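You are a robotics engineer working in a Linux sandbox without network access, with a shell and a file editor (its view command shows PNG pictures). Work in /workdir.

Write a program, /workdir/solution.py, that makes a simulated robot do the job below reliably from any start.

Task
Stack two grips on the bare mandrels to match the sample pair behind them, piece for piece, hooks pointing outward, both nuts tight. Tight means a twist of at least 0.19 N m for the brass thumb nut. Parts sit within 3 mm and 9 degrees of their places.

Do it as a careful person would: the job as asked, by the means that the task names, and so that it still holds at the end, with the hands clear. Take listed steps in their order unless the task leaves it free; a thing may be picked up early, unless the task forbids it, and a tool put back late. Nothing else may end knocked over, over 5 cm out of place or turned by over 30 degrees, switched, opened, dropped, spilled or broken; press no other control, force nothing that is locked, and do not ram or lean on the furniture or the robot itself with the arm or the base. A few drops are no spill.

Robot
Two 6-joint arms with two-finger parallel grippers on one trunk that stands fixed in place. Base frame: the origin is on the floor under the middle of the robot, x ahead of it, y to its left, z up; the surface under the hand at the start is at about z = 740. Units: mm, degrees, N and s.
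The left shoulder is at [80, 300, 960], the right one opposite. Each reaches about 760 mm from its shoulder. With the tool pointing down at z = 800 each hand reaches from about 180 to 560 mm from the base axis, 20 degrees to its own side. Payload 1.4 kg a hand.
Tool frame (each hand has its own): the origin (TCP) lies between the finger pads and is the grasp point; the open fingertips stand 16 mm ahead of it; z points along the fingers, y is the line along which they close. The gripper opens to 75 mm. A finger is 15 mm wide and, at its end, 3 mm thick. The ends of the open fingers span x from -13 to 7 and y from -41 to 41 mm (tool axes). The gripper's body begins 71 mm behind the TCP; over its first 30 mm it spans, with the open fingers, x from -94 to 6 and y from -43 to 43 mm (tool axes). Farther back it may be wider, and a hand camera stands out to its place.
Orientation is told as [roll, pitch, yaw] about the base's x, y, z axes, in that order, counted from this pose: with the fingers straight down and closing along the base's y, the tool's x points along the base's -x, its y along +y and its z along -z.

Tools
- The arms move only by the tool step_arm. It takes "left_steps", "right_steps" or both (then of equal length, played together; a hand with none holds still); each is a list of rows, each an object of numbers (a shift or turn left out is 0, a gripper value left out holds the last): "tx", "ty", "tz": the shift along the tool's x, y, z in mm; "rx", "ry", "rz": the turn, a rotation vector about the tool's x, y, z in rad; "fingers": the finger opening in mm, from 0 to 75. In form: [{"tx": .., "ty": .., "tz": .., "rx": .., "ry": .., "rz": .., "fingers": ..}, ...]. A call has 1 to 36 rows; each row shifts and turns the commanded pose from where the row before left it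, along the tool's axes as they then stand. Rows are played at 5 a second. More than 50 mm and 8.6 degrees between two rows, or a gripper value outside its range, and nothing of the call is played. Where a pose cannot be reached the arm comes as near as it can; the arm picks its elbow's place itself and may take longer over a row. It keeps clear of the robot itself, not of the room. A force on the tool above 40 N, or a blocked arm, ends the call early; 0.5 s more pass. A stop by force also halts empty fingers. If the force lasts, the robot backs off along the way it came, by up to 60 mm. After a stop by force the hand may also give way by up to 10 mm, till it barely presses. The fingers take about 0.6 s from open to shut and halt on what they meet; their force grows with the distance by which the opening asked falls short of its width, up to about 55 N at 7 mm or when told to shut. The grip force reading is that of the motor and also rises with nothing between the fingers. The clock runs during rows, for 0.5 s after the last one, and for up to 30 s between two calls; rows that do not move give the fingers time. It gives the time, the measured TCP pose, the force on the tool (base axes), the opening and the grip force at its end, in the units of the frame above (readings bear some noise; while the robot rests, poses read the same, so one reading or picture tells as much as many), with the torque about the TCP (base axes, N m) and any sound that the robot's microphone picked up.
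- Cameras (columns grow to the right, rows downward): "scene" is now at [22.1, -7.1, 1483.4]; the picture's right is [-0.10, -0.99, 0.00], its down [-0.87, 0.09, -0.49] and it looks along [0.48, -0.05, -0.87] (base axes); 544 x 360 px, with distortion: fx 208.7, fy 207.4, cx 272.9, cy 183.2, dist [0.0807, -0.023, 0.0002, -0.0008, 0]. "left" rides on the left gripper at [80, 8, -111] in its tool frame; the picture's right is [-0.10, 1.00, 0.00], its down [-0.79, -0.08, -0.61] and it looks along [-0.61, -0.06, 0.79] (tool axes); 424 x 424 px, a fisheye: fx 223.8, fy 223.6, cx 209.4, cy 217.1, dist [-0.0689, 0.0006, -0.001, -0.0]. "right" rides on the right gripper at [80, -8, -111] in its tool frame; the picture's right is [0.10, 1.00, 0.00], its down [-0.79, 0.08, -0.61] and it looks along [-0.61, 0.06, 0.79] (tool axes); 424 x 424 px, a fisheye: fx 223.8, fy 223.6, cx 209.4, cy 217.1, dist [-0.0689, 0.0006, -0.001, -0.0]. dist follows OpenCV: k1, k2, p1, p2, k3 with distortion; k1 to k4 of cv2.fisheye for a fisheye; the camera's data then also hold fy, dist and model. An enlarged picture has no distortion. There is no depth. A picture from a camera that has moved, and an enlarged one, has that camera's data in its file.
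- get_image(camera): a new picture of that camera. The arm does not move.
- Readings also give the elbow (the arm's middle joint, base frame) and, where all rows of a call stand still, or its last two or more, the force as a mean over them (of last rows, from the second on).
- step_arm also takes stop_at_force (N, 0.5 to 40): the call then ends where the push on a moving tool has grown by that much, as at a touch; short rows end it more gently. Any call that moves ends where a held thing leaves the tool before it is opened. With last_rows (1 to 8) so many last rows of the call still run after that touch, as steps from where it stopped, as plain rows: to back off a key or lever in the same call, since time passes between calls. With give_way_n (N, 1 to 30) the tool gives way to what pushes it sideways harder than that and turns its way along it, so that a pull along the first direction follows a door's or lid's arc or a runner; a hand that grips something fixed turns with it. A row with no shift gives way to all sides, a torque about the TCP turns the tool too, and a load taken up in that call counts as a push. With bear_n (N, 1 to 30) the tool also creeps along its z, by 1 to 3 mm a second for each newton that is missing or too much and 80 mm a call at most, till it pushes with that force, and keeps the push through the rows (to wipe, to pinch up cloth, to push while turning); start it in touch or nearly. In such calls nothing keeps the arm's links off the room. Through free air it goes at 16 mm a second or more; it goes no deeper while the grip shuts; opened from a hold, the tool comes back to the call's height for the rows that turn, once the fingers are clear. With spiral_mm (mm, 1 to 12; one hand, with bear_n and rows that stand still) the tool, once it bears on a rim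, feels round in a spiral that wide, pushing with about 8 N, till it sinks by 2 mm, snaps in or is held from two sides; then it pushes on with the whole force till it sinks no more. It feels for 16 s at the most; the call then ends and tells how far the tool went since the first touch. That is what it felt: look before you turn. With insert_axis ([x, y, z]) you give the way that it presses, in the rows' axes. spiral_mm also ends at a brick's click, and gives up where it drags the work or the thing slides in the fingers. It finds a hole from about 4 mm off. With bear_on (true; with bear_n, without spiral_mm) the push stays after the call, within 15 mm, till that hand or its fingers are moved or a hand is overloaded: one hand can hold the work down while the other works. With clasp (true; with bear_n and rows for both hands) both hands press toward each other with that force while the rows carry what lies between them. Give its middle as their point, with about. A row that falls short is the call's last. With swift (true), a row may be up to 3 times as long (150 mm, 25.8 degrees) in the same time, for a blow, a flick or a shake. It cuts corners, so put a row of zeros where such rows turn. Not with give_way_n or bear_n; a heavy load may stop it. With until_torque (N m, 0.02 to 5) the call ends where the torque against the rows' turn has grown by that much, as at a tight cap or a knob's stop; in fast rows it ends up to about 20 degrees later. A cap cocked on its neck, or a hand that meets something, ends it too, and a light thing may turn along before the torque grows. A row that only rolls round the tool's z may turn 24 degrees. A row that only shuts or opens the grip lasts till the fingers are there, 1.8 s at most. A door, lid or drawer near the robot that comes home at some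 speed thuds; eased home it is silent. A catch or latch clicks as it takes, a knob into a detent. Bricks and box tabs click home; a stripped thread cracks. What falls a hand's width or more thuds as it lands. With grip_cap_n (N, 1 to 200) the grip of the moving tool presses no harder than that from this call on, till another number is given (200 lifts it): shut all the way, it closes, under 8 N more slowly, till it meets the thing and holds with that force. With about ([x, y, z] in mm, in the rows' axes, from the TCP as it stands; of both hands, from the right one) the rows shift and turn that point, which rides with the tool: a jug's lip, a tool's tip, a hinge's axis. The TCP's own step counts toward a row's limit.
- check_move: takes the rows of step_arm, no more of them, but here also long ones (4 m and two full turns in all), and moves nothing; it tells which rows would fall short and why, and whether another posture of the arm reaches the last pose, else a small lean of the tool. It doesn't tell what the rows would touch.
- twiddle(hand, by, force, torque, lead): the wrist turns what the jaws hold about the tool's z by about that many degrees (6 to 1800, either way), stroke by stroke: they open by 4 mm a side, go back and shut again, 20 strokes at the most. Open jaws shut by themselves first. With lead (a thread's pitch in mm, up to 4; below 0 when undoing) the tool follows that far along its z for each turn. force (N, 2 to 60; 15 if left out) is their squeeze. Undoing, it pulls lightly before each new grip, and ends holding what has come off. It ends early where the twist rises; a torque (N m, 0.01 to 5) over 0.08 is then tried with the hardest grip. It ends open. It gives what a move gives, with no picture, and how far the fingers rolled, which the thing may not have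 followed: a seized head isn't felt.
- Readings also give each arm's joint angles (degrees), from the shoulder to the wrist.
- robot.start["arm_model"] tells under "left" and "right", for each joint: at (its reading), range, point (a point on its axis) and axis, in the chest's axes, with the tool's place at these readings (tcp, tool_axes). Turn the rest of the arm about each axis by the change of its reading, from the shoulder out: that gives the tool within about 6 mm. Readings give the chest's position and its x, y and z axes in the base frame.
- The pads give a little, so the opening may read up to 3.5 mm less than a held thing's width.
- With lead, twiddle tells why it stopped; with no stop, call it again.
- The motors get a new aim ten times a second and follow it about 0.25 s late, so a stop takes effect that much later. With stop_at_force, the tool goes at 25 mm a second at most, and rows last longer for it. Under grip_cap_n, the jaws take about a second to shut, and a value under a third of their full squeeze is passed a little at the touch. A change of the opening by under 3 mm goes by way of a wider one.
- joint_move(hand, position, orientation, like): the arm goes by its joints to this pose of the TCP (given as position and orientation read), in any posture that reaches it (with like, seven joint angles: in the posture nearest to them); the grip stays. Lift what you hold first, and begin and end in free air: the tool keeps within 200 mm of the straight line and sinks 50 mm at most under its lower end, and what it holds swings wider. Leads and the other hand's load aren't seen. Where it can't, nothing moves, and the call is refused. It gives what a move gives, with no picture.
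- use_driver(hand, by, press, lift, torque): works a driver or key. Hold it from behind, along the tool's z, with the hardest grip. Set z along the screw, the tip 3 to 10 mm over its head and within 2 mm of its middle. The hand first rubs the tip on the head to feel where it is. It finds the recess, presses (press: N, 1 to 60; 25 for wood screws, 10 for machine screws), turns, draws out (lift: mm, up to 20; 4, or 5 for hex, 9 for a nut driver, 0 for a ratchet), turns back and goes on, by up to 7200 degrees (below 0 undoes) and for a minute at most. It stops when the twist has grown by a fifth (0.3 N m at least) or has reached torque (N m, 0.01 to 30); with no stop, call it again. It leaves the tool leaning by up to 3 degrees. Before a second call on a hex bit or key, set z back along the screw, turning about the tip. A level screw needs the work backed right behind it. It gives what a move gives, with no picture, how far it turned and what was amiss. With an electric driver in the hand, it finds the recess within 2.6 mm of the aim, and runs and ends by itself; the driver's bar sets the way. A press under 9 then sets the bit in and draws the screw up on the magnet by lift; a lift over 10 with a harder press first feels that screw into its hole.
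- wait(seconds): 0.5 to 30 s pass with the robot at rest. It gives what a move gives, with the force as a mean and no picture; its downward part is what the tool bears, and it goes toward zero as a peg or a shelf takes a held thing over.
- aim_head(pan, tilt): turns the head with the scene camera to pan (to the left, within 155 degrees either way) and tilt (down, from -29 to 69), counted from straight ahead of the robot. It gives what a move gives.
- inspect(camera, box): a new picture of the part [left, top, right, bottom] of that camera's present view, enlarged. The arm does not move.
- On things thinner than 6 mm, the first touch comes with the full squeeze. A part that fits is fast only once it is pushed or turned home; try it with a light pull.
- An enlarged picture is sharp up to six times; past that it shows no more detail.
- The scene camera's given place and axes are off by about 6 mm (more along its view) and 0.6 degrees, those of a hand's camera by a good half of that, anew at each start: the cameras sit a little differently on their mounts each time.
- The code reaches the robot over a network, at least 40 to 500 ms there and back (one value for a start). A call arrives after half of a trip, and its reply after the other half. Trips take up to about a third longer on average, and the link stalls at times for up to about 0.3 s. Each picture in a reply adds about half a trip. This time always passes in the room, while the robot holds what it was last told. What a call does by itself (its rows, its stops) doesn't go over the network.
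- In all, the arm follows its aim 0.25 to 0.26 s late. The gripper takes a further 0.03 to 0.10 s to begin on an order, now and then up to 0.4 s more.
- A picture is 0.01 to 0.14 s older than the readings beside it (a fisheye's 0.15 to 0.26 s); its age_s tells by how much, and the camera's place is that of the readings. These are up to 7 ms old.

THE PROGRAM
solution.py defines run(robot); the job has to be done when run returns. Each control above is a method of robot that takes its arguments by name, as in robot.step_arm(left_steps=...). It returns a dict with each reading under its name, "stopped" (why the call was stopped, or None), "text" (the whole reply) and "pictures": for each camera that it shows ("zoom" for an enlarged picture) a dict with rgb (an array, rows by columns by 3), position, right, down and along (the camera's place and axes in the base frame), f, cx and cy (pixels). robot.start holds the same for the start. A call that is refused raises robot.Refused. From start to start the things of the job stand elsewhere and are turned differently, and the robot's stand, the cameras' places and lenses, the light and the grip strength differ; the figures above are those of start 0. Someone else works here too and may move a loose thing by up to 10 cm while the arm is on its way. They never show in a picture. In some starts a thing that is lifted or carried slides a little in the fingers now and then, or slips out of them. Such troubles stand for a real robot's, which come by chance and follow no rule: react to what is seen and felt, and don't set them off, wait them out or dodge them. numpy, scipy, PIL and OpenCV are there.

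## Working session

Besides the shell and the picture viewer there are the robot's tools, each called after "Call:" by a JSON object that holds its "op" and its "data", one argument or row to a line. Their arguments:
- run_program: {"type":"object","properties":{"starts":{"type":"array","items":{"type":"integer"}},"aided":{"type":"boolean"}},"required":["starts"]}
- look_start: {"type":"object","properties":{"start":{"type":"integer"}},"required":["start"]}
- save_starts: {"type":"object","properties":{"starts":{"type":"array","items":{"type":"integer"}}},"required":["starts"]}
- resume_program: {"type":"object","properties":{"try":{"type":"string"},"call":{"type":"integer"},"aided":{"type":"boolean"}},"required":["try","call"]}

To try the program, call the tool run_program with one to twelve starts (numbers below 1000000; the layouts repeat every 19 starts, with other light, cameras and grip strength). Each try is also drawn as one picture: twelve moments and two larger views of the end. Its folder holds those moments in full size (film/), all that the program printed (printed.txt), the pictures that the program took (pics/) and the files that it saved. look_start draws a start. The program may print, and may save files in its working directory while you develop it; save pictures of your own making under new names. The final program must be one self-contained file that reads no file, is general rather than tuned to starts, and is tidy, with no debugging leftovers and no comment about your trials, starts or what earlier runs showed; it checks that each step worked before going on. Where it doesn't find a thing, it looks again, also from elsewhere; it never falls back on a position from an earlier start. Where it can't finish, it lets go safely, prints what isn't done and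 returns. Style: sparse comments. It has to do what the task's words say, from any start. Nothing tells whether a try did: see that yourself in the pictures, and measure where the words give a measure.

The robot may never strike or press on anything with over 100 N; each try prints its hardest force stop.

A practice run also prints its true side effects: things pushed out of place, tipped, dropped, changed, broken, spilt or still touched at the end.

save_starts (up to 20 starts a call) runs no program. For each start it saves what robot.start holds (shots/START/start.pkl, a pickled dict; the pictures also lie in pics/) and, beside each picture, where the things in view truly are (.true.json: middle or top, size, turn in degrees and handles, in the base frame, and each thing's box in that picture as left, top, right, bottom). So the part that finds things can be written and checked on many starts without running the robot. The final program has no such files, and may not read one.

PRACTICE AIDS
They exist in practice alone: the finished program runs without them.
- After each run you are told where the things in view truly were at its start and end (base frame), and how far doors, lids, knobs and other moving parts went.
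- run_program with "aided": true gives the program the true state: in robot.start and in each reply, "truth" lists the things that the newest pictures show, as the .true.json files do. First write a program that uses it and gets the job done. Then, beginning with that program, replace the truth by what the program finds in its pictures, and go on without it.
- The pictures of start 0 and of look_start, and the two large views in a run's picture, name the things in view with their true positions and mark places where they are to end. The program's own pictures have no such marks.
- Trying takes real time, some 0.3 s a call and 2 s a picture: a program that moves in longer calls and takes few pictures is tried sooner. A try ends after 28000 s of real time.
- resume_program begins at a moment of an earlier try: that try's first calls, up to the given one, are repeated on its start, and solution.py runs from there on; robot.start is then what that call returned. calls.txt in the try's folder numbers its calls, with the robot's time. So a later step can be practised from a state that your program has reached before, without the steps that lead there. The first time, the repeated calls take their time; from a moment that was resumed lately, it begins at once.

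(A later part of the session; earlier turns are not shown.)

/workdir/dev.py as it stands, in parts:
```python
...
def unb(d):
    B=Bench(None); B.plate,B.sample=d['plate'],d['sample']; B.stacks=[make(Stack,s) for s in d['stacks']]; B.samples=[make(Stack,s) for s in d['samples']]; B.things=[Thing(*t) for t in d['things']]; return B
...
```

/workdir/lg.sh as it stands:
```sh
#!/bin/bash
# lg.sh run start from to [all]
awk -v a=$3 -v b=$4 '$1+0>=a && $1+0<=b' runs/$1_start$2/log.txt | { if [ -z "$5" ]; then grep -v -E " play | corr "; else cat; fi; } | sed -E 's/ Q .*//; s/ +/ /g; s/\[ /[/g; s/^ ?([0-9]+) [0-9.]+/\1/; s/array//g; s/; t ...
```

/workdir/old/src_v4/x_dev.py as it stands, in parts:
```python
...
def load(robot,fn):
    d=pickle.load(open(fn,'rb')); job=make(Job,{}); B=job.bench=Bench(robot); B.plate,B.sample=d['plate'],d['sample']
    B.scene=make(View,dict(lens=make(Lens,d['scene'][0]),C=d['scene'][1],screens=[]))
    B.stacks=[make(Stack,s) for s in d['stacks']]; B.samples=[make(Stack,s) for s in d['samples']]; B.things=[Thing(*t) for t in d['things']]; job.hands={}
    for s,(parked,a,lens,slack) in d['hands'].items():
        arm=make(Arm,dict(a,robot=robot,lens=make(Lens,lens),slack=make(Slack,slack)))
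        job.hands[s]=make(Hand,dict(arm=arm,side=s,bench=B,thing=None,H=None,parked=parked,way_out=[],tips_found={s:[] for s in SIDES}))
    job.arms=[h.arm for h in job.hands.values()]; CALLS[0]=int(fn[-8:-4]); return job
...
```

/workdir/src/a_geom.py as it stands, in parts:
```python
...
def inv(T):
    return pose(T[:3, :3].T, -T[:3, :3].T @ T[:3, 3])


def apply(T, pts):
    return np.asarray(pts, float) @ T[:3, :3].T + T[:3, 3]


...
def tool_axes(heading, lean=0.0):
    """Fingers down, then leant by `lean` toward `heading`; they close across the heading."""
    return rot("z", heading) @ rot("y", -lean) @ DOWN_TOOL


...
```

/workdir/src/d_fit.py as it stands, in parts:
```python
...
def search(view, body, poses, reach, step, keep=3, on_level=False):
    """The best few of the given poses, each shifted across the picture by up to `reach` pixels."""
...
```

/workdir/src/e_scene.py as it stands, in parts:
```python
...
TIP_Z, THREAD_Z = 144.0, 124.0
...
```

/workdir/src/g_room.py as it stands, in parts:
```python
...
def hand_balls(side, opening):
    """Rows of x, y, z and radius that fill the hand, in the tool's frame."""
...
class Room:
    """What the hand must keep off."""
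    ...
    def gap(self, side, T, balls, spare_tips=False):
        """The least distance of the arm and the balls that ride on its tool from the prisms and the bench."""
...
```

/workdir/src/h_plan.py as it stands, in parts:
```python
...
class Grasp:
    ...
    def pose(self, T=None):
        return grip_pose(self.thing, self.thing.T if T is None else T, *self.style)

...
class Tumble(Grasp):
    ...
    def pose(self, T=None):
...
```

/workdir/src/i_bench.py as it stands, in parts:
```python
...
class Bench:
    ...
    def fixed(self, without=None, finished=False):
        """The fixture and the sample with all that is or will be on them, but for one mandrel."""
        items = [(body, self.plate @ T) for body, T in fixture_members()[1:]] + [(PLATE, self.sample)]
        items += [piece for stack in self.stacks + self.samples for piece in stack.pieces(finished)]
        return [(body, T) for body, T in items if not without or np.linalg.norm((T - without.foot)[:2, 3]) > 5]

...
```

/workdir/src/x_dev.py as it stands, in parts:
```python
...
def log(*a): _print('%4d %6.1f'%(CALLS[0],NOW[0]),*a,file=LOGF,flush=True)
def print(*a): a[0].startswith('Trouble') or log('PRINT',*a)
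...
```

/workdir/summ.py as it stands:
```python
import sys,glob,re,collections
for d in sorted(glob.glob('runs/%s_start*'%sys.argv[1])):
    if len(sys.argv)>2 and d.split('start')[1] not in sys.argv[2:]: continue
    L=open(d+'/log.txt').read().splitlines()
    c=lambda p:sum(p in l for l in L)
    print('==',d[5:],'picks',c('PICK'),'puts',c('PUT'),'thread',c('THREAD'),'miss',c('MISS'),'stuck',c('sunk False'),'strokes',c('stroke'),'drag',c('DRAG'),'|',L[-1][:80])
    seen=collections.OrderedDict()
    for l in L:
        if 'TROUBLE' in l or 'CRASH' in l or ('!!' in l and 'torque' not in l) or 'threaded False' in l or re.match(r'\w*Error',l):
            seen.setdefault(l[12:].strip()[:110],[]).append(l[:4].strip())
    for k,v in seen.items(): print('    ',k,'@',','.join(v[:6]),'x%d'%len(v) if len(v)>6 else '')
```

Call:
{"op": "run_program", "data": {
  "starts": [50,51,52,53,54,55],
  "aided": true
}}

```text
start 50: the program ran to its end; ended at 3249 s after 1099 calls; force stops 0; side effects: none; picture: runs/032_start50/film.png
truly, at the start (base frame, mm): brass ferrule middle [376.0, 9.0, 748.0], turned -68.0 degrees; black horn ring middle [418.0, -143.0, 744.0], turned -164.0 degrees; white bone ring middle [578.0, 72.0, 744.0], turned -170.0 degrees; dark grip block middle [342.0, -230.0, 760.0], turned -179.0 degrees; white bone ring middle [430.0, -325.0, 744.0], turned 113.0 degrees; black horn ring middle [393.0, 444.0, 744.0], turned -30.0 degrees; dark hooked pommel middle [311.0, 73.0, 756.0], turned 77.0 degrees; brass end ring middle [716.0, -270.0, 744.0], turned -118.0 degrees; steel ferrule middle [595.0, 218.0, 748.0], turned 74.0 degrees; red resin ring middle [525.0, -278.0, 744.0], turned -143.0 degrees; pale grip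 block middle [448.0, 335.0, 754.0], turned -132.0 degrees; black horn ring middle [401.0, -454.0, 744.0], turned 175.0 degrees; pale grip block middle [314.0, 328.0, 754.0], turned 31.0 degrees; red resin ring middle [421.0, -74.0, 744.0], turned -62.0 degrees; pale hooked pommel middle [491.0, 178.0, 756.0], turned 51.0 degrees; brass thumb nut middle [421.0, -221.0, 746.0], turned -97.0 degrees
truly, at the end (base frame, mm): brass ferrule middle [495.0, 60.0, 764.0], turned -90.0 degrees; black horn ring middle [495.0, 60.0, 840.0], turned -90.0 degrees; white bone ring middle [495.0, 60.0, 784.0], turned 90.0 degrees; dark grip block middle [495.0, 60.0, 808.0], turned -90.0 degrees; white bone ring middle [495.0, 60.0, 832.0], turned -90.0 degrees; black horn ring middle [495.0, 60.0, 776.0], turned -90.0 degrees; dark hooked pommel middle [495.0, 72.0, 860.0], turned 89.0 degrees; brass end ring middle [494.0, 61.0, 880.0], turned 90.0 degrees; steel ferrule middle [495.0, -60.0, 764.0], turned 90.0 degrees; red resin ring middle [495.0, -60.0, 776.0], turned -90.0 degrees; pale grip block middle [465.0, -21.0, 770.0], turned 85.0 degrees; black horn ring middle [495.0, -60.0, 812.0], turned -89.0 degrees; pale grip block middle [495.0, -60.0, 794.0], turned -91.0 degrees; red resin ring middle [421.0, -74.0, 744.0], turned -62.0 degrees; pale hooked pommel middle [491.0, 178.0, 756.0], turned 51.0 degrees; brass thumb nut middle [421.0, -221.0, 746.0], turned -97.0 degrees

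start 51: the program ran to its end; ended at 2321 s after 1124 calls; force stops 0; side effects: none; picture: runs/032_start51/film.png
truly, at the start (base frame, mm): brass ferrule middle [649.0, 405.0, 748.0], turned 123.0 degrees; black horn ring middle [443.0, -155.0, 744.0], turned 172.0 degrees; white bone ring middle [426.0, 357.0, 744.0], turned -10.0 degrees; dark grip block middle [626.0, -88.0, 760.0], turned 2.0 degrees; white bone ring middle [498.0, -475.0, 744.0], turned 61.0 degrees; black horn ring middle [460.0, 218.0, 744.0], turned -116.0 degrees; dark hooked pommel middle [509.0, 435.0, 756.0], turned -55.0 degrees; brass end ring middle [777.0, -188.0, 744.0], turned -53.0 degrees; steel ferrule middle [406.0, 254.0, 748.0], turned 1.0 degrees; red resin ring middle [472.0, -284.0, 744.0], turned 48.0 degrees; pale grip block middle [469.0, 283.0, 754.0], turned 145.0 degrees; black horn ring middle [381.0, 55.0, 744.0], turned 106.0 degrees; pale grip block middle [539.0, 173.0, 754.0], turned 119.0 degrees; red resin ring middle [350.0, -262.0, 744.0], turned -59.0 degrees; pale hooked pommel middle [604.0, 281.0, 756.0], turned 165.0 degrees; brass thumb nut middle [633.0, -263.0, 746.0], turned -2.0 degrees
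truly, at the end (base frame, mm): brass ferrule middle [495.0, 60.0, 764.0], turned 90.0 degrees; black horn ring middle [495.0, 60.0, 840.0], turned 90.0 degrees; white bone ring middle [495.0, 60.0, 784.0], turned -90.0 degrees; dark grip block middle [495.0, 60.0, 808.0], turned 90.0 degrees; white bone ring middle [495.0, 60.0, 832.0], turned 90.0 degrees; black horn ring middle [495.0, 60.0, 776.0], turned 90.0 degrees; dark hooked pommel middle [495.0, 72.0, 860.0], turned 90.0 degrees; brass end ring middle [495.0, 60.0, 880.0], turned -90.0 degrees; steel ferrule middle [495.0, -60.0, 764.0], turned -91.0 degrees; red resin ring middle [495.0, -60.0, 776.0], turned 89.0 degrees; pale grip block middle [495.0, -60.0, 794.0], turned 91.0 degrees; black horn ring middle [495.0, -60.0, 812.0], turned 91.0 degrees; pale grip block middle [495.0, -60.0, 830.0], turned 92.0 degrees; red resin ring middle [495.0, -60.0, 848.0], turned 90.0 degrees; pale hooked pommel middle [496.0, -72.0, 868.0], turned -87.0 degrees; brass thumb nut middle [495.0, 60.0, 890.0], turned -59.0 degrees

start 52: the program ran to its end; ended at 2773 s after 1180 calls; force stops 1, the hardest at 40 N; side effects: none; picture: runs/032_start52/film.png
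truly, at the start (base frame, mm): brass ferrule middle [388.0, 285.0, 748.0], turned 166.0 degrees; black horn ring middle [387.0, -74.0, 744.0], turned 37.0 degrees; white bone ring middle [609.0, 101.0, 744.0], turned -157.0 degrees; dark grip block middle [376.0, -252.0, 760.0], turned 131.0 degrees; white bone ring middle [335.0, -152.0, 744.0], turned -118.0 degrees; black horn ring middle [534.0, 515.0, 744.0], turned -104.0 degrees; dark hooked pommel middle [610.0, -97.0, 756.0], turned -141.0 degrees; brass end ring middle [547.0, 134.0, 744.0], turned -117.0 degrees; steel ferrule middle [374.0, 78.0, 748.0], turned -71.0 degrees; red resin ring middle [485.0, -88.0, 744.0], turned 68.0 degrees; pale grip block middle [353.0, 437.0, 754.0], turned 82.0 degrees; black horn ring middle [477.0, -237.0, 744.0], turned 29.0 degrees; pale grip block middle [741.0, 249.0, 754.0], turned 117.0 degrees; red resin ring middle [507.0, -410.0, 744.0], turned 60.0 degrees; pale hooked pommel middle [514.0, 363.0, 756.0], turned -101.0 degrees; brass thumb nut middle [634.0, -251.0, 746.0], turned -92.0 degrees
truly, at the end (base frame, mm): brass ferrule middle [495.0, 110.0, 764.0], turned 88.0 degrees; black horn ring middle [495.0, -10.0, 812.0], turned -91.0 degrees; white bone ring middle [495.0, 110.0, 832.0], turned 90.0 degrees; dark grip block middle [495.0, 110.0, 808.0], turned 90.0 degrees; white bone ring middle [495.0, 110.0, 784.0], turned -90.0 degrees; black horn ring middle [495.0, 110.0, 776.0], turned 90.0 degrees; dark hooked pommel middle [495.0, 122.0, 860.0], turned 90.0 degrees; brass end ring middle [495.0, 111.0, 880.0], turned 89.0 degrees; steel ferrule middle [495.0, -10.0, 764.0], turned 90.0 degrees; red resin ring middle [495.0, -10.0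, 848.0], turned 90.0 degrees; pale grip block middle [495.0, -10.0, 794.0], turned 90.0 degrees; black horn ring middle [495.0, 110.0, 840.0], turned -89.0 degrees; pale grip block middle [495.0, -10.0, 830.0], turned -91.0 degrees; red resin ring middle [495.0, -10.0, 776.0], turned 90.0 degrees; pale hooked pommel middle [496.0, -22.0, 868.0], turned -87.0 degrees; brass thumb nut middle [495.0, 110.0, 890.0], turned 117.0 degrees

start 53: the program ran to its end; ended at 3667 s after 1931 calls; force stops 0; side effects: none; picture: runs/032_start53/film.png
truly, at the start (base frame, mm): brass ferrule middle [435.0, 409.0, 748.0], turned -97.0 degrees; black horn ring middle [644.0, -56.0, 744.0], turned -123.0 degrees; white bone ring middle [554.0, -258.0, 744.0], turned -95.0 degrees; dark grip block middle [450.0, -291.0, 760.0], turned -178.0 degrees; white bone ring middle [350.0, -100.0, 744.0], turned 105.0 degrees; black horn ring middle [295.0, 152.0, 744.0], turned -40.0 degrees; dark hooked pommel middle [502.0, 158.0, 756.0], turned -28.0 degrees; brass end ring middle [515.0, -367.0, 744.0], turned 9.0 degrees; steel ferrule middle [503.0, 254.0, 748.0], turned 108.0 degrees; red resin ring middle [301.0, -396.0, 744.0], turned 164.0 degrees; pale grip block middle [375.0, 123.0, 754.0], turned -44.0 degrees; black horn ring middle [596.0, -173.0, 744.0], turned -60.0 degrees; pale grip block middle [411.0, -44.0, 754.0], turned -127.0 degrees; red resin ring middle [383.0, -255.0, 744.0], turned 21.0 degrees; pale hooked pommel middle [431.0, 347.0, 756.0], turned -170.0 degrees; brass thumb nut middle [700.0, -344.0, 746.0], turned -85.0 degrees
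truly, at the end (base frame, mm): brass ferrule middle [495.0, 10.0, 764.0], turned 90.0 degrees; black horn ring middle [495.0, 10.0, 840.0], turned -92.0 degrees; white bone ring middle [495.0, 10.0, 832.0], turned -92.0 degrees; dark grip block middle [495.0, 10.0, 808.0], turned -90.0 degrees; white bone ring middle [495.0, 10.0, 784.0], turned 88.0 degrees; black horn ring middle [495.0, -110.0, 812.0], turned -89.0 degrees; dark hooked pommel middle [496.0, 23.0, 860.0], turned 86.0 degrees; brass end ring middle [495.0, 11.0, 880.0], turned 80.0 degrees; steel ferrule middle [495.0, -110.0, 764.0], turned 90.0 degrees; red resin ring middle [495.0, -110.0, 848.0], turned -89.0 degrees; pale grip block middle [495.0, -110.0, 794.0], turned -91.0 degrees; black horn ring middle [495.0, 10.0, 776.0], turned -92.0 degrees; pale grip block middle [495.0, -110.0, 830.0], turned -91.0 degrees; red resin ring middle [495.0, -110.0, 776.0], turned 89.0 degrees; pale hooked pommel middle [496.0, -122.0, 868.0], turned -87.0 degrees; brass thumb nut middle [495.0, -110.0, 890.0], turned -57.0 degrees

start 54: the program ran to its end; ended at 2497 s after 1137 calls; force stops 0; side effects: none; picture: runs/032_start54/film.png
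truly, at the start (base frame, mm): brass ferrule middle [542.0, 451.0, 748.0], turned -128.0 degrees; black horn ring middle [417.0, 194.0, 744.0], turned 139.0 degrees; white bone ring middle [618.0, 24.0, 744.0], turned 108.0 degrees; dark grip block middle [388.0, -39.0, 760.0], turned 38.0 degrees; white bone ring middle [602.0, -265.0, 744.0], turned 146.0 degrees; black horn ring middle [400.0, 285.0, 744.0], turned -35.0 degrees; dark hooked pommel middle [376.0, 553.0, 756.0], turned 178.0 degrees; brass end ring middle [493.0, -148.0, 744.0], turned -161.0 degrees; steel ferrule middle [413.0, 106.0, 748.0], turned 108.0 degrees; red resin ring middle [512.0, -68.0, 744.0], turned -101.0 degrees; pale grip block middle [334.0, 355.0, 754.0], turned 143.0 degrees; black horn ring middle [346.0, 104.0, 744.0], turned 44.0 degrees; pale grip block middle [546.0, 283.0, 754.0], turned -173.0 degrees; red resin ring middle [307.0, -91.0, 744.0], turned -39.0 degrees; pale hooked pommel middle [489.0, 360.0, 756.0], turned -89.0 degrees; brass thumb nut middle [382.0, -282.0, 746.0], turned -97.0 degrees
truly, at the end (base frame, mm): brass ferrule middle [495.0, 160.0, 764.0], turned -90.0 degrees; black horn ring middle [495.0, 40.0, 812.0], turned 89.0 degrees; white bone ring middle [495.0, 160.0, 784.0], turned 90.0 degrees; dark grip block middle [495.0, 160.0, 808.0], turned -90.0 degrees; white bone ring middle [495.0, 160.0, 832.0], turned 90.0 degrees; black horn ring middle [495.0, 160.0, 776.0], turned -90.0 degrees; dark hooked pommel middle [496.0, 172.0, 860.0], turned 89.0 degrees; brass end ring middle [495.0, 160.0, 880.0], turned -91.0 degrees; steel ferrule middle [495.0, 40.0, 764.0], turned 90.0 degrees; red resin ring middle [495.0, 40.0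, 776.0], turned -91.0 degrees; pale grip block middle [495.0, 40.0, 794.0], turned 89.0 degrees; black horn ring middle [495.0, 160.0, 840.0], turned -90.0 degrees; pale grip block middle [495.0, 40.0, 830.0], turned -91.0 degrees; red resin ring middle [495.0, 40.0, 848.0], turned -92.0 degrees; pale hooked pommel middle [496.0, 28.0, 868.0], turned -87.0 degrees; brass thumb nut middle [495.0, 40.0, 890.0], turned -135.0 degrees

start 55: the program ran to its end; ended at 2191 s after 968 calls; force stops 0; side effects: none; picture: runs/032_start55/film.png
truly, at the start (base frame, mm): brass ferrule middle [270.0, 164.0, 748.0], turned -7.0 degrees; black horn ring middle [631.0, 157.0, 744.0], turned 161.0 degrees; white bone ring middle [564.0, 21.0, 744.0], turned -14.0 degrees; dark grip block middle [596.0, -333.0, 760.0], turned 31.0 degrees; white bone ring middle [403.0, -57.0, 744.0], turned 52.0 degrees; black horn ring middle [707.0, 226.0, 744.0], turned 97.0 degrees; dark hooked pommel middle [555.0, 138.0, 756.0], turned 83.0 degrees; brass end ring middle [720.0, -226.0, 744.0], turned 155.0 degrees; steel ferrule middle [449.0, 390.0, 748.0], turned -144.0 degrees; red resin ring middle [518.0, -119.0, 744.0], turned -70.0 degrees; pale grip block middle [465.0, 482.0, 754.0], turned 81.0 degrees; black horn ring middle [294.0, -196.0, 744.0], turned 163.0 degrees; pale grip block middle [560.0, 328.0, 754.0], turned -63.0 degrees; red resin ring middle [456.0, -196.0, 744.0], turned -29.0 degrees; pale hooked pommel middle [573.0, 243.0, 756.0], turned -132.0 degrees; brass thumb nut middle [575.0, -238.0, 746.0], turned -61.0 degrees
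truly, at the end (base frame, mm): brass ferrule middle [495.0, 110.0, 764.0], turned -91.0 degrees; black horn ring middle [495.0, -10.0, 812.0], turned 89.0 degrees; white bone ring middle [495.0, 110.0, 832.0], turned -91.0 degrees; dark grip block middle [495.0, 110.0, 808.0], turned -91.0 degrees; white bone ring middle [495.0, 110.0, 784.0], turned 90.0 degrees; black horn ring middle [495.0, 110.0, 840.0], turned -91.0 degrees; dark hooked pommel middle [495.0, 122.0, 860.0], turned 89.0 degrees; brass end ring middle [495.0, 111.0, 880.0], turned 87.0 degrees; steel ferrule middle [495.0, -10.0, 764.0], turned 90.0 degrees; red resin ring middle [495.0, -10.0, 848.0], turned -91.0 degrees; pale grip block middle [495.0, -10.0, 830.0], turned 90.0 degrees; black horn ring middle [495.0, 110.0, 776.0], turned 90.0 degrees; pale grip block middle [495.0, -10.0, 794.0], turned -91.0 degrees; red resin ring middle [495.0, -10.0, 776.0], turned 90.0 degrees; pale hooked pommel middle [495.0, -22.0, 868.0], turned -88.0 degrees; brass thumb nut middle [495.0, -10.0, 890.0], turned -50.0 degrees
```

```bash
cd /workdir; python3 summ.py 032 | cut -c1-170; for s in 50 51 52 53 54 55; do echo $s $(grep -h -E "TWIST|LOOKS|PRINT" runs/032_start$s/log.txt | cut -c13-60 | tr -s ' ' | tr '\n' ' '); done
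```

```text
== 032_start50 picks 29 puts 10 thread 17 miss 0 stuck 0 strokes 18 drag 4 | 1099 2561.9 END real 4368 [(9, True), (np.int64(4), False)]
     TROUBLE injected @ 256,328,453,518 
     !! None stopped in row 3 (right hand): the held thing left the tool; the commanded pose is now the measured on @ 348 
     TROUBLE the right arm stopped: stopped in row 3 (right hand): the held thing left the tool; the commanded pose @ 348 
     TROUBLE the pale short block is not where it was @ 566,864 
     TROUBLE the pale short block is not between the fingers @ 921 
     TROUBLE there is no way to get the next piece @ 969,978,984,990,996,1002 x22
== 032_start51 picks 44 puts 16 thread 21 miss 3 stuck 0 strokes 36 drag 1 | 1124 2320.2 END real 2456 [(9, True), (8, True)]
     TROUBLE injected @ 121,463,577,727 
     TROUBLE the dark pommel is not where it was @ 816 
== 032_start52 picks 36 puts 11 thread 21 miss 6 stuck 0 strokes 37 drag 1 | 1180 2772.0 END real 3052 [(9, True), (8, True)]
     TROUBLE injected @ 139,294,503,831 
     TROUBLE the left arm stopped: it fell short @ 171 
     !! None stopped in row 3 (left hand): the force on the tool passed its limit at 40 N (the readings are from af @ 186 
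     TROUBLE the left arm stopped: stopped in row 3 (left hand): the force on the tool passed its limit at 40 N (th @ 186 
     TROUBLE the dark long block is not where it was @ 218 
     !! None stopped in row 1 (right hand): the held thing left the tool; the commanded pose is now the measured on @ 1132 
== 032_start53 picks 52 puts 18 thread 26 miss 63 stuck 0 strokes 35 drag 2 | 1931 3665.9 END real 4281 [(9, True), (8, True)]
     TROUBLE the brass ferrule is not where it was @ 31 
     TROUBLE injected @ 53,180,469,852,1582 
     TROUBLE the steel ferrule is not between the fingers @ 140 
     TROUBLE the steel ferrule is not on its mandrel @ 144 
     TROUBLE something is under the fingers at the steel ferrule @ 198,730 
     TROUBLE something is under the fingers at the brass nut @ 489 
     TROUBLE the right arm stopped: it fell short @ 501 
     TROUBLE the black ring is not where it was @ 1021 
     TROUBLE the pale short block is not where it was @ 1104 
     threaded False @ 1255,1559,1733 
== 032_start54 picks 38 puts 9 thread 23 miss 7 stuck 0 strokes 33 drag 0 | 1137 2496.2 END real 3114 [(9, True), (8, True)]
     TROUBLE injected @ 40,87,239,439,565 
     TROUBLE the left arm stopped: it fell short @ 104 
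     TROUBLE the black ring is not between the fingers @ 126 
     TROUBLE something is under the fingers at the black ring @ 144 
     TROUBLE the white ring is not where it was @ 201 
     TROUBLE the steel ferrule is not between the fingers @ 348 
     TROUBLE the steel ferrule is not on its mandrel @ 352 
== 032_start55 picks 35 puts 11 thread 21 miss 3 stuck 0 strokes 32 drag 0 |  968 2189.8 END real 2221 [(9, True), (8, True)]
     TROUBLE injected @ 108,291,433 
     TROUBLE the white ring is not where it was @ 657 
     TROUBLE the white ring is not between the fingers @ 694 
     TROUBLE the white ring is not on its mandrel @ 698 
     TROUBLE the dark pommel is not between the fingers @ 778 
50 TWIST 0.58 TWIST 0.58 LOOKS RIGHT True PRINT Not done: the right grip lacks pale short
51 TWIST 0.46 TWIST 0.52 TWIST 0.56 TWIST 0.52 LOOKS RIGHT True LOOKS RIGHT True
52 TWIST 0.47 TWIST 0.14 TWIST 0.54 TWIST 0.57 TWIST 0.55 TWIST 0.32 TWIST 0.53 TWIST 0.50 LOOKS RIGHT True LOOKS RIGHT True
53 TWIST 0.65 TWIST 0.67 TWIST 0.72 TWIST 0.70 LOOKS RIGHT True LOOKS RIGHT True
54 TWIST 0.69 TWIST 0.57 TWIST 0.66 TWIST 0.69 LOOKS RIGHT True LOOKS RIGHT True
55 TWIST 0.61 TWIST 0.52 TWIST 0.65 TWIST 0.65 LOOKS RIGHT True LOOKS RIGHT True
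```

```bash
cd /workdir && grep -n TWIST runs/032_start52/log.txt | cut -c1-50; python3 - <<'EOF'
import re
L=open('/workdir/runs/032_start52/log.txt').read().splitlines()
for i,l in enumerate(L):
    if 'TWIST' in l:
        pl=[x for x in L[i-20:i] if ' play ' in x][-13:]
        print(l[:5],' '.join(re.search(r'Mz (\S+)',x).group(1)+'/'+re.search(r' w (\S+)',x).group(1) for x in pl))
EOF
W=170 ./lg.sh 032 52 135 220
```

```text
1011: 656 1669.3    TWIST 0.47
1027: 670 1687.0    TWIST 0.14
1049: 688 1710.3    TWIST 0.54
1065: 702 1727.6    TWIST 0.57
1731:1122 2693.0    TWIST 0.55
1746:1135 2709.2    TWIST 0.32
1778:1158 2738.7    TWIST 0.53
1794:1172 2756.2    TWIST 0.50
 656  -0.02/23.3 0.40/23.4 0.51/23.5 0.55/23.9 0.43/23.9 0.26/23.7 0.40/23.7 0.63/23.7 0.62/23.7 0.44/23.7 0.50/23.8 0.10/41.9 0.02/41.9
 670  0.03/23.5 0.05/23.5 0.20/23.5 0.15/23.5 0.20/23.5 0.10/23.5 0.15/23.5 0.15/23.5 0.11/23.5 0.14/23.5 0.12/23.5 0.05/42.3 -0.06/42.3
 688  0.01/23.6 0.65/23.5 0.42/23.7 0.62/23.4 0.54/24.0 0.47/24.0 0.44/23.6 0.62/23.6 0.74/23.6 0.43/23.6 0.52/23.6 0.10/42.7 -0.04/42.7
 702  0.13/23.6 0.33/23.7 0.54/23.7 0.46/23.7 0.60/23.9 0.55/23.9 0.41/23.3 0.55/23.3 0.65/23.3 0.66/23.3 0.59/23.3 0.09/42.6 -0.05/42.6
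1122  0.04/23.4 0.32/23.4 0.53/23.4 0.61/23.6 0.69/23.6 0.80/23.7 0.25/23.6 0.51/23.8 0.45/23.3 0.55/23.2 0.59/23.2 0.13/42.8 0.01/42.8
1135  -0.02/23.5 0.33/23.5 0.77/23.5 0.62/23.5 0.44/23.6 0.57/23.5 0.48/23.0 0.37/22.7 0.40/22.5 -0.04/0.0 0.04/0.0 0.02/42.1 -0.07/42.1
1158  -0.05/23.5 0.26/23.4 0.52/23.4 0.40/23.4 0.54/23.3 0.67/23.3 0.57/23.6 0.50/23.7 0.43/23.5 0.53/23.6 0.49/23.6 0.11/42.6 -0.04/42.6
1172  0.02/23.3 0.24/23.5 0.66/23.5 0.79/23.5 0.59/23.5 0.46/23.5 0.55/23.6 0.50/23.6 0.41/23.5 0.41/23.4 0.60/23.4 0.10/42.4 -0.09/42.4
136 held 0.62 moved [-1.6 1.6 0.3 0.9 0.1 -0.6] d0051
136 THREAD steel ferrule right
137 SLIP injected steel ferrule [457.3 6.8 922.6] 9 13
139 TROUBLE injected
140 let go [472.8 -11.6 952.2]
148 SURVEY 13 missing [('steel', 'ferrule')] [] TRUTH []
148 take up False 24 []
148 piece ('steel', 'ferrule') gain 0 0.00 d0053
148 take up False 24 []
148 piece ('steel', 'ferrule') gain -11 0.58 d0055
148 take up False 24 []
148 piece ('steel', 'ferrule') gain 0 0.00 d0057
148 take up False 24 []
148 piece ('steel', 'ferrule') gain 0 0.62 d0059
148 take up False 24 []
148 piece ('steel', 'ferrule') gain -13 0.58 d0061
148 take up False 24 []
148 piece ('steel', 'ferrule') gain 0 0.63 d0063
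150 take up False 24 []
150 piece ('steel', 'ferrule') gain -15 0.49 d0065
152 take up False 24 [('steel ferrule', 451, -6, 10, 'tilt 28'), ('steel ferrule', 448, -8, 9, 'plate'), ('steel ferrule', 371, -73, 18, 'tilt 21')]
152 piece ('steel', 'ferrule') gain -10 0.51 d0067
155 take up False 24 [('steel ferrule', 451, -6, 10, 'tilt 28'), ('steel ferrule', 448, -8, 9, 'plate'), ('steel ferrule', 371, -73, 18, 'tilt 21')]
155 piece ('steel', 'ferrule') gain -19 0.52 d0069
158 take up False 24 [('steel ferrule', 451, -6, 10, 'tilt 28'), ('steel ferrule', 448, -8, 9, 'plate'), ('steel ferrule', 371, -73, 18, 'tilt 21'), ('steel ferrule', 467
158 piece ('steel', 'ferrule') gain -10 0.31 d0071
160 take up False 24 [('steel ferrule', 451, -6, 10, 'tilt 28'), ('steel ferrule', 448, -8, 9, 'plate'), ('steel ferrule', 371, -73, 18, 'tilt 21'), ('steel ferrule', 467
160 piece ('steel', 'ferrule') gain -35 0.22 d0073
163 take up True 24 [('steel ferrule', 451, -6, 10, 'tilt 28'), ('steel ferrule', 448, -8, 9, 'plate'), ('steel ferrule', 371, -73, 18, 'tilt 21'), ('steel ferrule', 467,
163 STEP real 710 [3, 0]
163 PICK left steel ferrule [456.6 1.8] 90 (270, 40, 4.5, 0) 10 way (([0., 0., 12.]), ([0. , 0. , 40.1]))
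165 see steel ferrule True 0.43 tilt 0 off [-2.4 -5.6 0.1 0.2 -0. 2.2] -> [-2.2 -5. 2.2] d0075
168 see steel ferrule True 0.41 tilt 0 off [1.4 -0.8 -0.5 -0.2 -0.2 0.1] -> [1.4 -0.8 0.1] d0076
171 TROUBLE the left arm stopped: it fell short
172 let go None
181 SURVEY 14 missing [] [] TRUTH []
181 take up True 8 []
181 STEP real 788 [3, 0]
181 PICK left steel ferrule [462.3 1.1] 92 (210, 40, 4.5, 0) 10 way (([-5.4, 8.5, 12. ]), ([-18. , 28.4, 40.1]))
183 see steel ferrule True 0.54 tilt 0 off [-4.5 0.6 -1.2 0.2 -0.1 -0.4] -> [-4.3 0.5 -0.4] d0077
183 STEP real 811 [3, 0]
183 PICK left steel ferrule [462. -3.2] 92 (225, 40, 4.5, 0) 10 way (([0., 0., 12.]), ([-12.3, 11.5, 40.1]))
185 see steel ferrule True 0.59 tilt 0 off [-0.7 0.1 -1.1 0.1 0.1 0.2] -> [-0.7 0.1 0.2] d0078
186 !! None stopped in row 3 (left hand): the force on the tool passed its limit at 40 N (the readings are from after the stop)
186 TROUBLE the left arm stopped: stopped in row 3 (left hand): the force on the tool passed its limit at 40 N (the readings are from after the stop)
187 let go None
197 SURVEY 14 missing [] [] TRUTH []
197 take up True 8 []
197 STEP real 881 [3, 0]
197 PICK right steel ferrule [461.9 -3.9] 92 (270, 40, 4.5, 0) 10 way (([0., 0., 12.]), ([0. , 0. , 40.1]))
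199 see steel ferrule True 0.47 tilt 1 off [11.6 -6.2 0.2 0.5 -0.2 -0.6] -> [11.6 -6.2 -0.6] d0079
202 see steel ferrule True 0.48 tilt 0 off [-2.3 -1.1 1.4 0.3 -0.4 0.2] -> [-2.2 -1.1 0.2] d0080
209 held 0.63 moved [0.9 -0.5 -0.3 0.2 -0.8 -1.3] d0081
209 PUT steel ferrule
211 held 0.81 moved [0.3 -0.5 0.3 -0.1 0.1 -0.7] d0082
213 let go [347. 53.5 739.9]
215 put at [347. 53.5] tilt 0 True
215 STEP real 924 [3, 0]
216 PICK left dark long block [363.4 -244.6] 130 (180, 40, 10.0, 0) 10 way (([-6.5, 7.7, 12. ]), ([-31.5, 37.7, 58.6]))
218 see dark long block False 0.08 tilt 0 off [-21.5 -4.8 10. 0. -0.1 -0.1] -> [0. 0. 0.] d0083
218 TROUBLE the dark long block is not where it was
219 let go None
```

```bash
cd /workdir && W=60 ./lg.sh 032 52 560 705 | grep -E "stroke|TWIST|SCREW" | tr '\n' ';'; echo; W=200 ./lg.sh 032 52 163 187 all | grep -E "play|corr" | cut -c1-150; python3 mont.py v/a.png 4 0.6 runs/032_start52/d007[5-8].jpg
```

```text
570 SCREW left left (30, 50, -95);578 stroke False gap 5.60;583 stroke False gap 5.20;587 stroke False gap 4.80;591 stroke False gap 4.39;595 stroke False gap 3.99;600 stroke False gap 3.59;604 stroke False gap 3.19;609 stroke False gap 2.79;614 stroke False gap 2.38;618 stroke False gap 1.98;622 stroke False gap 1.58;626 stroke False gap 1.18;630 stroke False gap 0.78;634 stroke False gap 0.38;639 stroke False gap 0.00;643 stroke True gap 0.00;656 TWIST 0.47;670 TWIST 0.14;674 stroke True gap 0.00;688 TWIST 0.54;702 TWIST 0.57;
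164 play l 11 T [449.7 4.3 818.5] lag [-0.4 2.5 1.5] [0.2 0.3 -0.3] F [-2.5 2.8 1.1] Mz -0.02 w 55.7
166 play l 2 T [456.6 0.5 817.6] lag [2.7 2. 3.1] [-0.2 -0.2 0.1] F [4.8 -4.6 -0.7] Mz 0.04 w 55.7
166 corr [1.4 1.1 0.6]
167 play l 3 T [455.4 -2.4 796.2] lag [4.3 0.9 11.8] [-0.3 -0.9 0.4] F [-2. -0.1 3.7] Mz -0.02 w 55.9
167 corr [0.3 -1.8 7.2]
169 play l 2 T [456.6 -1.4 796.1] lag [2. -3.3 13.8] [-0.6 -1.1 0.6] F [-4.6 1.6 4.5] Mz 0.03 w 55.4
169 corr [0.8 -2.2 7.2]
170 play l 2 T [457.4 -1.5 795.5] lag [3.1 -5.2 14.2] [-1. -1.9 0.7] F [-7.3 5.6 2.7] Mz 0.06 w 55.6
170 corr [1.6 -2.3 6.6]
171 play l 5 T [458.9 -1.7 794.5] lag [4. -6.2 24.7] [-0.9 -2.6 0.8] F [-10.7 5.7 7.5] Mz 0.02 w 55.6
171 corr [3.1 -2.5 17.6]
172 play l 2 T [458.9 -1.6 794.6] lag [4. -6.1 24.8] [-0.8 -2.6 0.8] F [-10.3 5. 7.1] Mz 0.03 w 55.6
173 play l 2 T [459. 1.4 794.3] lag [4.1 -3.1 24.5] [-0.2 -3. 1.2] F [-9.6 5.2 8.1] Mz 0.01 w 73.0
174 play l 3 T [455.9 2.8 813.9] lag [-0. 1.9 -3.1] [0.3 0.1 0.2] F [1.4 -1.6 -0.4] Mz 0.08 w 73.4
175 play l 33 T [5.9 615.6 977.6] lag [1.4 0.5 -2.4] [-0.3 -0.1 -0.1] F [0.1 2.6 -1.6] Mz -0.03 w 73.4
182 play l 30 T [441.4 35.9 818.9] lag [0.6 0.9 1.9] [0.2 -0.2 0.4] F [1.7 -1.5 -0.5] Mz -0.01 w 51.8
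184 play l 5 T [444.8 13.6 818.8] lag [-0.1 0.9 1.8] [-0.1 -0.2 -0.3] F [-1.5 1.5 0.5] Mz -0.07 w 54.6
186 play l 3 T [457.2 1.3 792.7] lag [0. 0. 0.] [0. 0. 0.] F [0.1 -0.7 1.5] Mz -0.04 w 54.6
186 corr [-0. 0.9 3.8]
187 play l 2 T [457.3 1.5 792.8] lag [0.1 0.2 0.1] [0. 0. 0.] F [-0.2 0. 0.5] Mz 0.01 w 54.6
```

View /workdir/v/a.png

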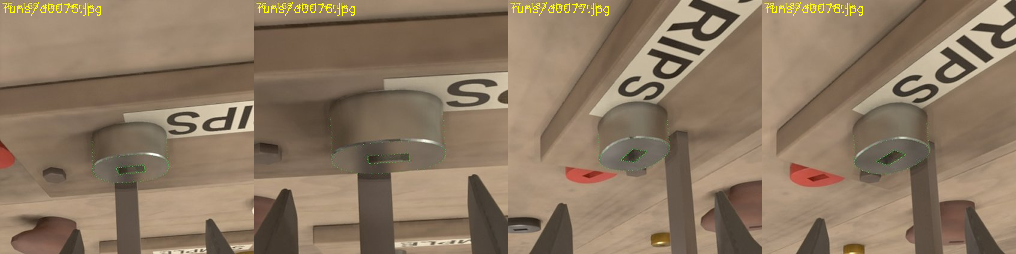

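```bash
cd /workdir && cat > k47.py <<'EOF'
exec(open('dev.py').read())
def probe(run,call,side,h,lean,p):
    f=[f for f in sorted(glob.glob('runs/%s/k*_step.pkl'%run)) if int(f[-13:-9])<=call][-1]; B=unb(pickle.load(open(f,'rb'))['bench'])
    T=pose(tool_axes(h,lean),p)
    for s in B.stacks: print(s.side,'tip in tool',apply(inv(T)@s.foot,[0,0,TIP_Z]),end=' ')
    print('gap %.1f'%Room(B.fixed()).gap(side,T,hand_balls(side,55),True))
probe('032_start52',171,'left',0,40,[455.4,-2.4,796.2])
probe('032_start52',186,'left',317,40,[457.2,1.3,792.7])
EOF
python3 k47.py; W=150 ./lg.sh 032 54 87 145 | grep -v -E "take up False|piece"; W=150 ./lg.sh 032 54 99 104 all | grep -E "play|corr"
```

```text
left tip in tool [-89.64 117.71 -60.28] right tip in tool [-88.86  -2.28 -60.94] gap 9.2
left tip in tool [ -25.16  102.56 -118.96] right tip in tool [-87.28  14.11 -66.83] gap 7.4
87 TROUBLE injected
88 let go [462.7 169.1 955.4]
97 SURVEY 15 missing [('black', 'ring')] [] TRUTH [('black horn ring', 470, 191, 760, 0)]
97 take up True 24 [('black ring', 459, 189, 33, 'plate')]
97 STEP real 456 [1, 0]
97 PICK left black ring [459.3 189.8] 95 (225, 35, 3.0, 0) 10 way (([0., 0., 12.]), ([0. , 0. , 33.2]))
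99 see black ring True 0.63 ANY (0.53) tilt 0 off [-2.4 -2.6 -0.8 0.3 -0.1 1.7] -> [-2.3 -2.3 1.7] d0026
101 see black ring True 0.61 tilt 0 off [-0. -0.2 -1.2 0.2 0.1 0.5] -> [-0. -0.1 0.5] d0027
104 TROUBLE the left arm stopped: it fell short
105 let go None
114 SURVEY 16 missing [] [] TRUTH [('black horn ring', 470, 191, 760, 0)]
114 take up True 8 []
114 STEP real 588 [1, 0]
114 PICK left black ring [462. 187.7] 97 (180, 44, 3.0, 0) 10 way (([0., 0., 12.]), ([-1.7, 13.4, 34. ]))
116 see black ring True 0.67 tilt 0 off [-0.5 2.9 -0.8 0.1 -0.1 0.4] -> [-0.5 2.5 0.4] d0028
116 STEP real 611 [1, 0]
116 PICK left black ring [459.5 186.9] 98 (240, 35, 3.0, 0) 10 way (([-7.8, 3.2, 12. ]), ([-21.5, 8.8, 33.2]))
118 see black ring True 0.63 tilt 0 off [2.1 -3.2 -0. 0.4 -0.1 -0.5] -> [2. -2.8 -0.5] d0029
120 see black ring True 0.58 tilt 0 off [-0.4 -0.2 0. 0.1 -0. 0.2] -> [-0.4 -0.2 0.2] d0030
126 TROUBLE the black ring is not between the fingers
127 let go [449.1 193.6 784. ]
135 SURVEY 15 missing [('black', 'ring')] [] TRUTH [('black horn ring', 468, 178, 760, 0)]
135 take up True 24 [('black ring', 457, 176, 30, 'plate')]
135 STEP real 715 [1, 0]
135 PICK left black ring [457.6 176.6] 110 (195, 35, 3.0, 0) 10 way (([-4.8, 6.9, 12. ]), ([-13.3, 19.1, 33.2]))
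137 see black ring True 0.55 tilt 0 off [-0.4 0.2 0.7 -0.1 0.4 -1.6] -> [-0.3 0.2 -1.6] d0034
139 see black ring True 0.60 tilt 0 off [-3.4 -1. -1.2 -0.2 0. -1.4] -> [-3.3 -0.9 -1.4] d0035
144 TROUBLE something is under the fingers at the black ring
145 let go None
100 play l 2 T [459.3 188.8 796.7] lag [3.4 -2.6 12.4] [-0.5 -1.1 -0.9] F [-4. 3.1 8.4] Mz -0.13 w 54.3
100 corr [1.5 -2.1 8.8]
102 play l 2 T [460.9 189.8 796.7] lag [5.5 -4. 14.8] [-1.1 -2.1 -1.5] F [-8.5 2.7 7.9] Mz -0.15 w 54.3
102 corr [3. -1.1 8.8]
103 play l 2 T [459.2 187.9 796.7] lag [2.7 -3.8 13.1] [-1.2 -1.3 -1.5] F [-12.2 4.5 7.6] Mz -0.18 w 54.3
103 corr [1.3 -3. 8.9]
104 play l 6 T [462.5 185.7 794.8] lag [6.7 -6.2 24. ] [-2.4 -2.7 -1.7] F [-13.1 6.5 13.3] Mz -0.21 w 54.4
104 corr [4.6 -5.2 19. ]
```

```bash
cd /workdir && W=150 ./lg.sh 032 54 117 145 all | grep -E "play|corr" | cut -c1-125; W=150 ./lg.sh 032 54 146 175 | grep -v -E "take up False|piece"; python3 mont.py v/a.png 4 0.6 runs/032_start54/d00{27,30,35,37}.jpg
```

```text
117 play l 15 T [432.1 198.8 806.3] lag [-1.2 1.2 -2.7] [-0. 0.7 -0.4] F [2. -0.1 -0.6] Mz -0.04 w 55.4
119 play l 3 T [448.5 193.1 786.1] lag [-2.7 0.1 -0.8] [-0.1 0.4 -0.2] F [-2.3 0.7 1.3] Mz -0.01 w 55.4
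119 corr [-1. -1.4 -1.8]
121 play l 4 T [451. 192.5 780.9] lag [-8.3 2.3 6.1] [-0.5 0.5 -0.6] F [-9.4 5.5 7.2] Mz -0.35 w 55.1
121 corr [-6.6 1.7 5.1]
122 play l 2 T [449.8 192.9 778.8] lag [-11.1 4.4 4.6] [-0.4 1.4 -0.3] F [-14.5 7.3 8.3] Mz -0.24 w 55.1
122 corr [-7.8 2.1 2.9]
123 play l 2 T [449.1 193.2 778.4] lag [-11.8 4.9 4.3] [-0.2 1.8 -0.4] F [-12.3 5.7 9.2] Mz -0.24 w 55.1
123 corr [-8.4 2.4 2.6]
124 play l 2 T [449.1 193.2 778.3] lag [-11.6 5.1 4.1] [-0.1 1.8 -0.7] F [-12.5 6.5 9.8] Mz -0.23 w 55.1
124 corr [-8.4 2.4 2.5]
125 play l 1 T [445.7 186. 778.7] lag [-15.1 -2.1 4.5] [-0.6 2.3 -2.8] F [-13.2 4. 11.5] Mz -0.31 w 28.2
126 play l 5 T [437.1 199.3 806.9] lag [0.9 -0.6 -2.1] [-0.1 -0. -0. ] F [2.6 -1.6 -1.9] Mz 0.05 w 3.8
127 play l 2 T [435.8 199.1 806.2] lag [-0.4 -0.8 -2.7] [0.1 0.2 -0.1] F [1.2 -0.8 -1.4] Mz 0.00 w 0.0
128 play l 2 T [435.3 199.6 805.9] lag [-0.9 -0.3 -3. ] [0.2 0.4 -0.1] F [-0.3 -0.9 -1. ] Mz -0.03 w 17.9
129 play l 25 T [3.6 617.3 974.9] lag [-0.9 2.2 -5.1] [-0.5 -0.3 -0.2] F [1.1 -3.7 -2.7] Mz 0.00 w 17.9
136 play l 26 T [440.9 201.2 812.4] lag [-0.5 1.3 3.4] [-0.1 -0.1 0.4] F [-1.7 1.4 -1.9] Mz -0.05 w 48.9
138 play l 3 T [448.4 187.6 786.5] lag [-2.4 1.4 1.9] [-0.2 0.1 0.4] F [-2.1 0.1 1.2] Mz 0.04 w 48.9
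138 corr [-1.7 0.1 -1.3]
140 play l 1 T [452.3 184.7 787.3] lag [-0. 2. 1.9] [0.3 -0.3 0.6] F [-6.8 0.4 0. ] Mz 0.07 w 48.9
140 corr [0.2 -0.1 -0.5]
141 play l 4 T [452.5 181.8 781.7] lag [-6.5 4.6 8. ] [-0.2 0.6 -0.3] F [-9.9 5.6 5.6] Mz -0.04 w 49.3
141 corr [-4.3 4. 5.9]
142 play l 2 T [452.3 181.4 781.5] lag [-7.4 6. 8. ] [-0.4 1. -0.3] F [-12.1 7.2 6.4] Mz 0.00 w 49.3
142 corr [-4.5 3.6 5.7]
143 play l 2 T [452.1 181.2 781.4] lag [-7.6 5.8 7.9] [-0.4 1. -0.3] F [-10. 5.9 6.9] Mz 0.03 w 49.3
143 corr [-4.7 3.4 5.6]
144 play l 2 T [452. 181. 781.2] lag [-7.8 5.5 7.8] [-0.6 1.1 -0.3] F [-10.7 6.7 6.5] Mz 0.03 w 49.3
144 corr [-4.8 3.2 5.4]
145 play l 2 T [452. 181. 781.2] lag [-7.8 5.5 7.8] [-0.7 1.2 -0.3] F [-11.3 6.6 8.2] Mz -0.01 w 49.3
154 SURVEY 16 missing [] [] TRUTH [('black horn ring', 468, 178, 760, 0)]
154 take up True 8 []
154 STEP real 846 [1, 0]
154 PICK left black ring [459.5 173.4] 107 (255, 40, 3.0, 0) 10 way (([-10.1, -0.3, 12. ]), ([-28.1, -0.9, 33.6]))
156 see black ring True 0.65 tilt 0 off [3.4 -3.4 0.4 0.2 -0.1 0.8] -> [3.1 -3.1 0.9] d0036
156 STEP real 871 [1, 0]
156 PICK left black ring [461.5 177.3] 108 (240, 44, 3.0, 0) 10 way (([0., 0., 12.]), ([-13.2, 2.9, 34. ]))
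158 see black ring True 0.67 tilt 0 off [0.8 -0.4 -0.4 0.3 0.1 -0. ] -> [0.7 -0.3 -0. ] d0037
160 see black ring True 0.63 tilt 0 off [-0.8 1.1 0.7 -0. 0. 0.1] -> [-0.9 0.9 0.1] d0038
165 held 0.75 moved [0.4 0.7 0.9 0.2 0.2 1.3] d0039
165 PUT black ring
167 held 0.82 moved [0. 0.4 0.3 -0.1 -0.2 0.7] d0040
169 let go [386.8 -140. 745.2]
171 put at [386.8 -140. ] tilt 0 True
171 STEP real 899 [1, 0]
171 PICK left black ring [386.8 -140. ] 120 (180, 30, 3.0, 0) 10 way (([0., 0., 12.]), ([0. , 0. , 32.9]))
173 see black ring True 0.65 tilt 0 off [0.2 1.3 4.3 -0. -0.1 -0.9] -> [1.3 0.3 -0.9] d0041
175 see black ring True 0.59 tilt 0 off [0.5 0.2 1.1 -0.1 -0.2 0. ] -> [0.6 0.1 0. ] d0042
```

View /workdir/v/a.png

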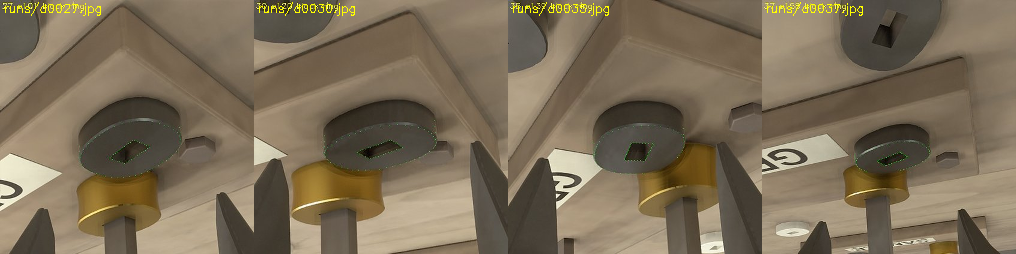

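```bash
cd /workdir && cat >> k47.py <<'EOF'
probe('032_start54',100,'left',320,35,[459.3,188.8,796.7])
probe('032_start54',123,'left',338,35,[449.1,193.2,778.4])
probe('032_start54',143,'left',305,35,[452.1,181.2,781.4])
probe('032_start54',160,'left',348,44,[461.5,177.3,775])
EOF
python3 k47.py | tail -4; W=170 ./lg.sh 032 53 180 200 | grep -v -E "take up False|piece";  W=170 ./lg.sh 032 53 469 520 | grep -v -E "take up False|piece"; W=170 ./lg.sh 032 53 700 735 | grep -v -E "take up False|piece"
```

```text
left tip in tool [-90.26  -5.14 -62.91] right tip in tool [-153.56  -96.95  -18.58] gap 8.1
left tip in tool [-107.03  -16.85  -73.5 ] right tip in tool [-144.   -128.04  -47.62] gap 5.2
left tip in tool [-97.35  15.09 -76.62] right tip in tool [-177.96  -53.59  -20.17] gap 5.0
left tip in tool [-105.87  -11.52  -71.53] right tip in tool [-123.95 -128.86  -54.07] gap 2.0
180 TROUBLE injected
181 let go [483.8 27.3 935.2]
189 SURVEY 16 missing [] [('dark long block', 444, -295, 65), ('red ring', 242, -445, 54), ('black ring', 428, 45, 26, 'tilt 22'), ('steel ferrule', 285, -403, 24, 'tilt 
189 take up True 8 []
189 STEP real 708 [1, 0]
189 PICK right steel ferrule [279.8 -398.8] 51 TUMBLE ((0, 0, -1), 180, -30, 0) 10 way (([0., 0., 12.]), ([0., 0., 51.]))
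191 see steel ferrule True 0.52 tilt 89 off [0.8 -0.9 2.4 -0.1 -3.1 -0.9] -> [0.8 -0.9 -0.9] d0044
193 see steel ferrule True 0.61 tilt 90 off [-0.3 -3.1 1.2 0.6 0.1 0.4] -> [-0.3 -3.1 0.4] d0045
198 TROUBLE something is under the fingers at the steel ferrule
199 let go None
469 TROUBLE injected
470 let go [485.7 17.8 951.5]
478 SURVEY 8 missing [('brass', 'nut')] [('black ring', 428, 45, 26, 'tilt 22'), ('red ring', 242, -445, 54)] TRUTH [('black horn ring', 433, 33, 752, 37), ('steel ferrul
478 take up True 24 [('brass nut', 494, -18, 33, 'plate')]
478 STEP real 1303 [8, 0]
478 PICK right brass nut [494.8 -18.6] 0 (105, 35, 3.5, 0) 10 way (([0., 0., 12.]), ([0. , 0. , 36.7]))
481 see brass nut True 0.58 tilt 0 off [-0.2 -3.3 2.6 0.1 0.2 0. ] -> [-0.1 -3.2 -0. ] d0141
483 see brass nut True 0.48 tilt 1 off [0.5 -0.5 1.2 0.4 0.4 0. ] -> [0.5 -0.4 0. ] d0142
489 TROUBLE something is under the fingers at the brass nut
490 let go None
500 SURVEY 9 missing [] [('black ring', 428, 45, 26, 'tilt 22'), ('red ring', 242, -445, 54)] TRUTH [('black horn ring', 433, 33, 752, 37), ('steel ferrule', 290, -416, 7
500 take up True 8 []
500 STEP real 1411 [8, 0]
500 PICK right brass nut [495.2 -22.2] 0 (45, 51, 3.5, 0) 5 way (([-10.5, -10.5, 12. ]), ([-33.4, -33.6, 38.4]))
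501 TROUBLE the right arm stopped: it fell short
502 let go None
511 SURVEY 9 missing [] [('black ring', 428, 45, 26, 'tilt 22'), ('red ring', 242, -445, 54)] TRUTH [('black horn ring', 433, 33, 752, 37), ('steel ferrule', 290, -416, 7
511 take up True 8 []
511 STEP real 1519 [8, 0]
511 PICK right brass nut [495.2 -22.2] 0 (45, 51, 3.5, 0) 5 way (([-10.5, -10.5, 12. ]), ([-33.4, -33.6, 38.4]))
513 see brass nut True 0.62 tilt 0 off [-4. 0.7 1.6 0.1 0.2 0. ] -> [-3.7 0.6 -0. ] d0143
515 see brass nut True 0.71 tilt 0 off [0.2 0. 0.7 0.2 0.1 0. ] -> [0.4 0.2 -0. ] d0144
520 held 0.75 moved [2. 2.2 0.1 0.2 -0.1 0. ] d0145
520 PUT brass nut
704 TWIST 0.65
717 TWIST 0.67
719 STEP real 1912 [9, 0]
721 PICK right steel ferrule [282.8 -400.8] 48 TUMBLE ((0, 0, -1), 180, -30, 0) 10 way (([0., 0., 12.]), ([0. , 0. , 50.9]))
723 see steel ferrule True 0.46 tilt 89 off [0.8 -1.6 -6.5 -0.7 -0. -0. ] -> [0.8 -1.6 -0. ] d0170
726 see steel ferrule True 0.62 tilt 89 off [0. 0.1 0.8 0.5 -0.4 -0.1] -> [0. 0.1 -0.1] d0171
730 TROUBLE something is under the fingers at the steel ferrule
731 let go None
```

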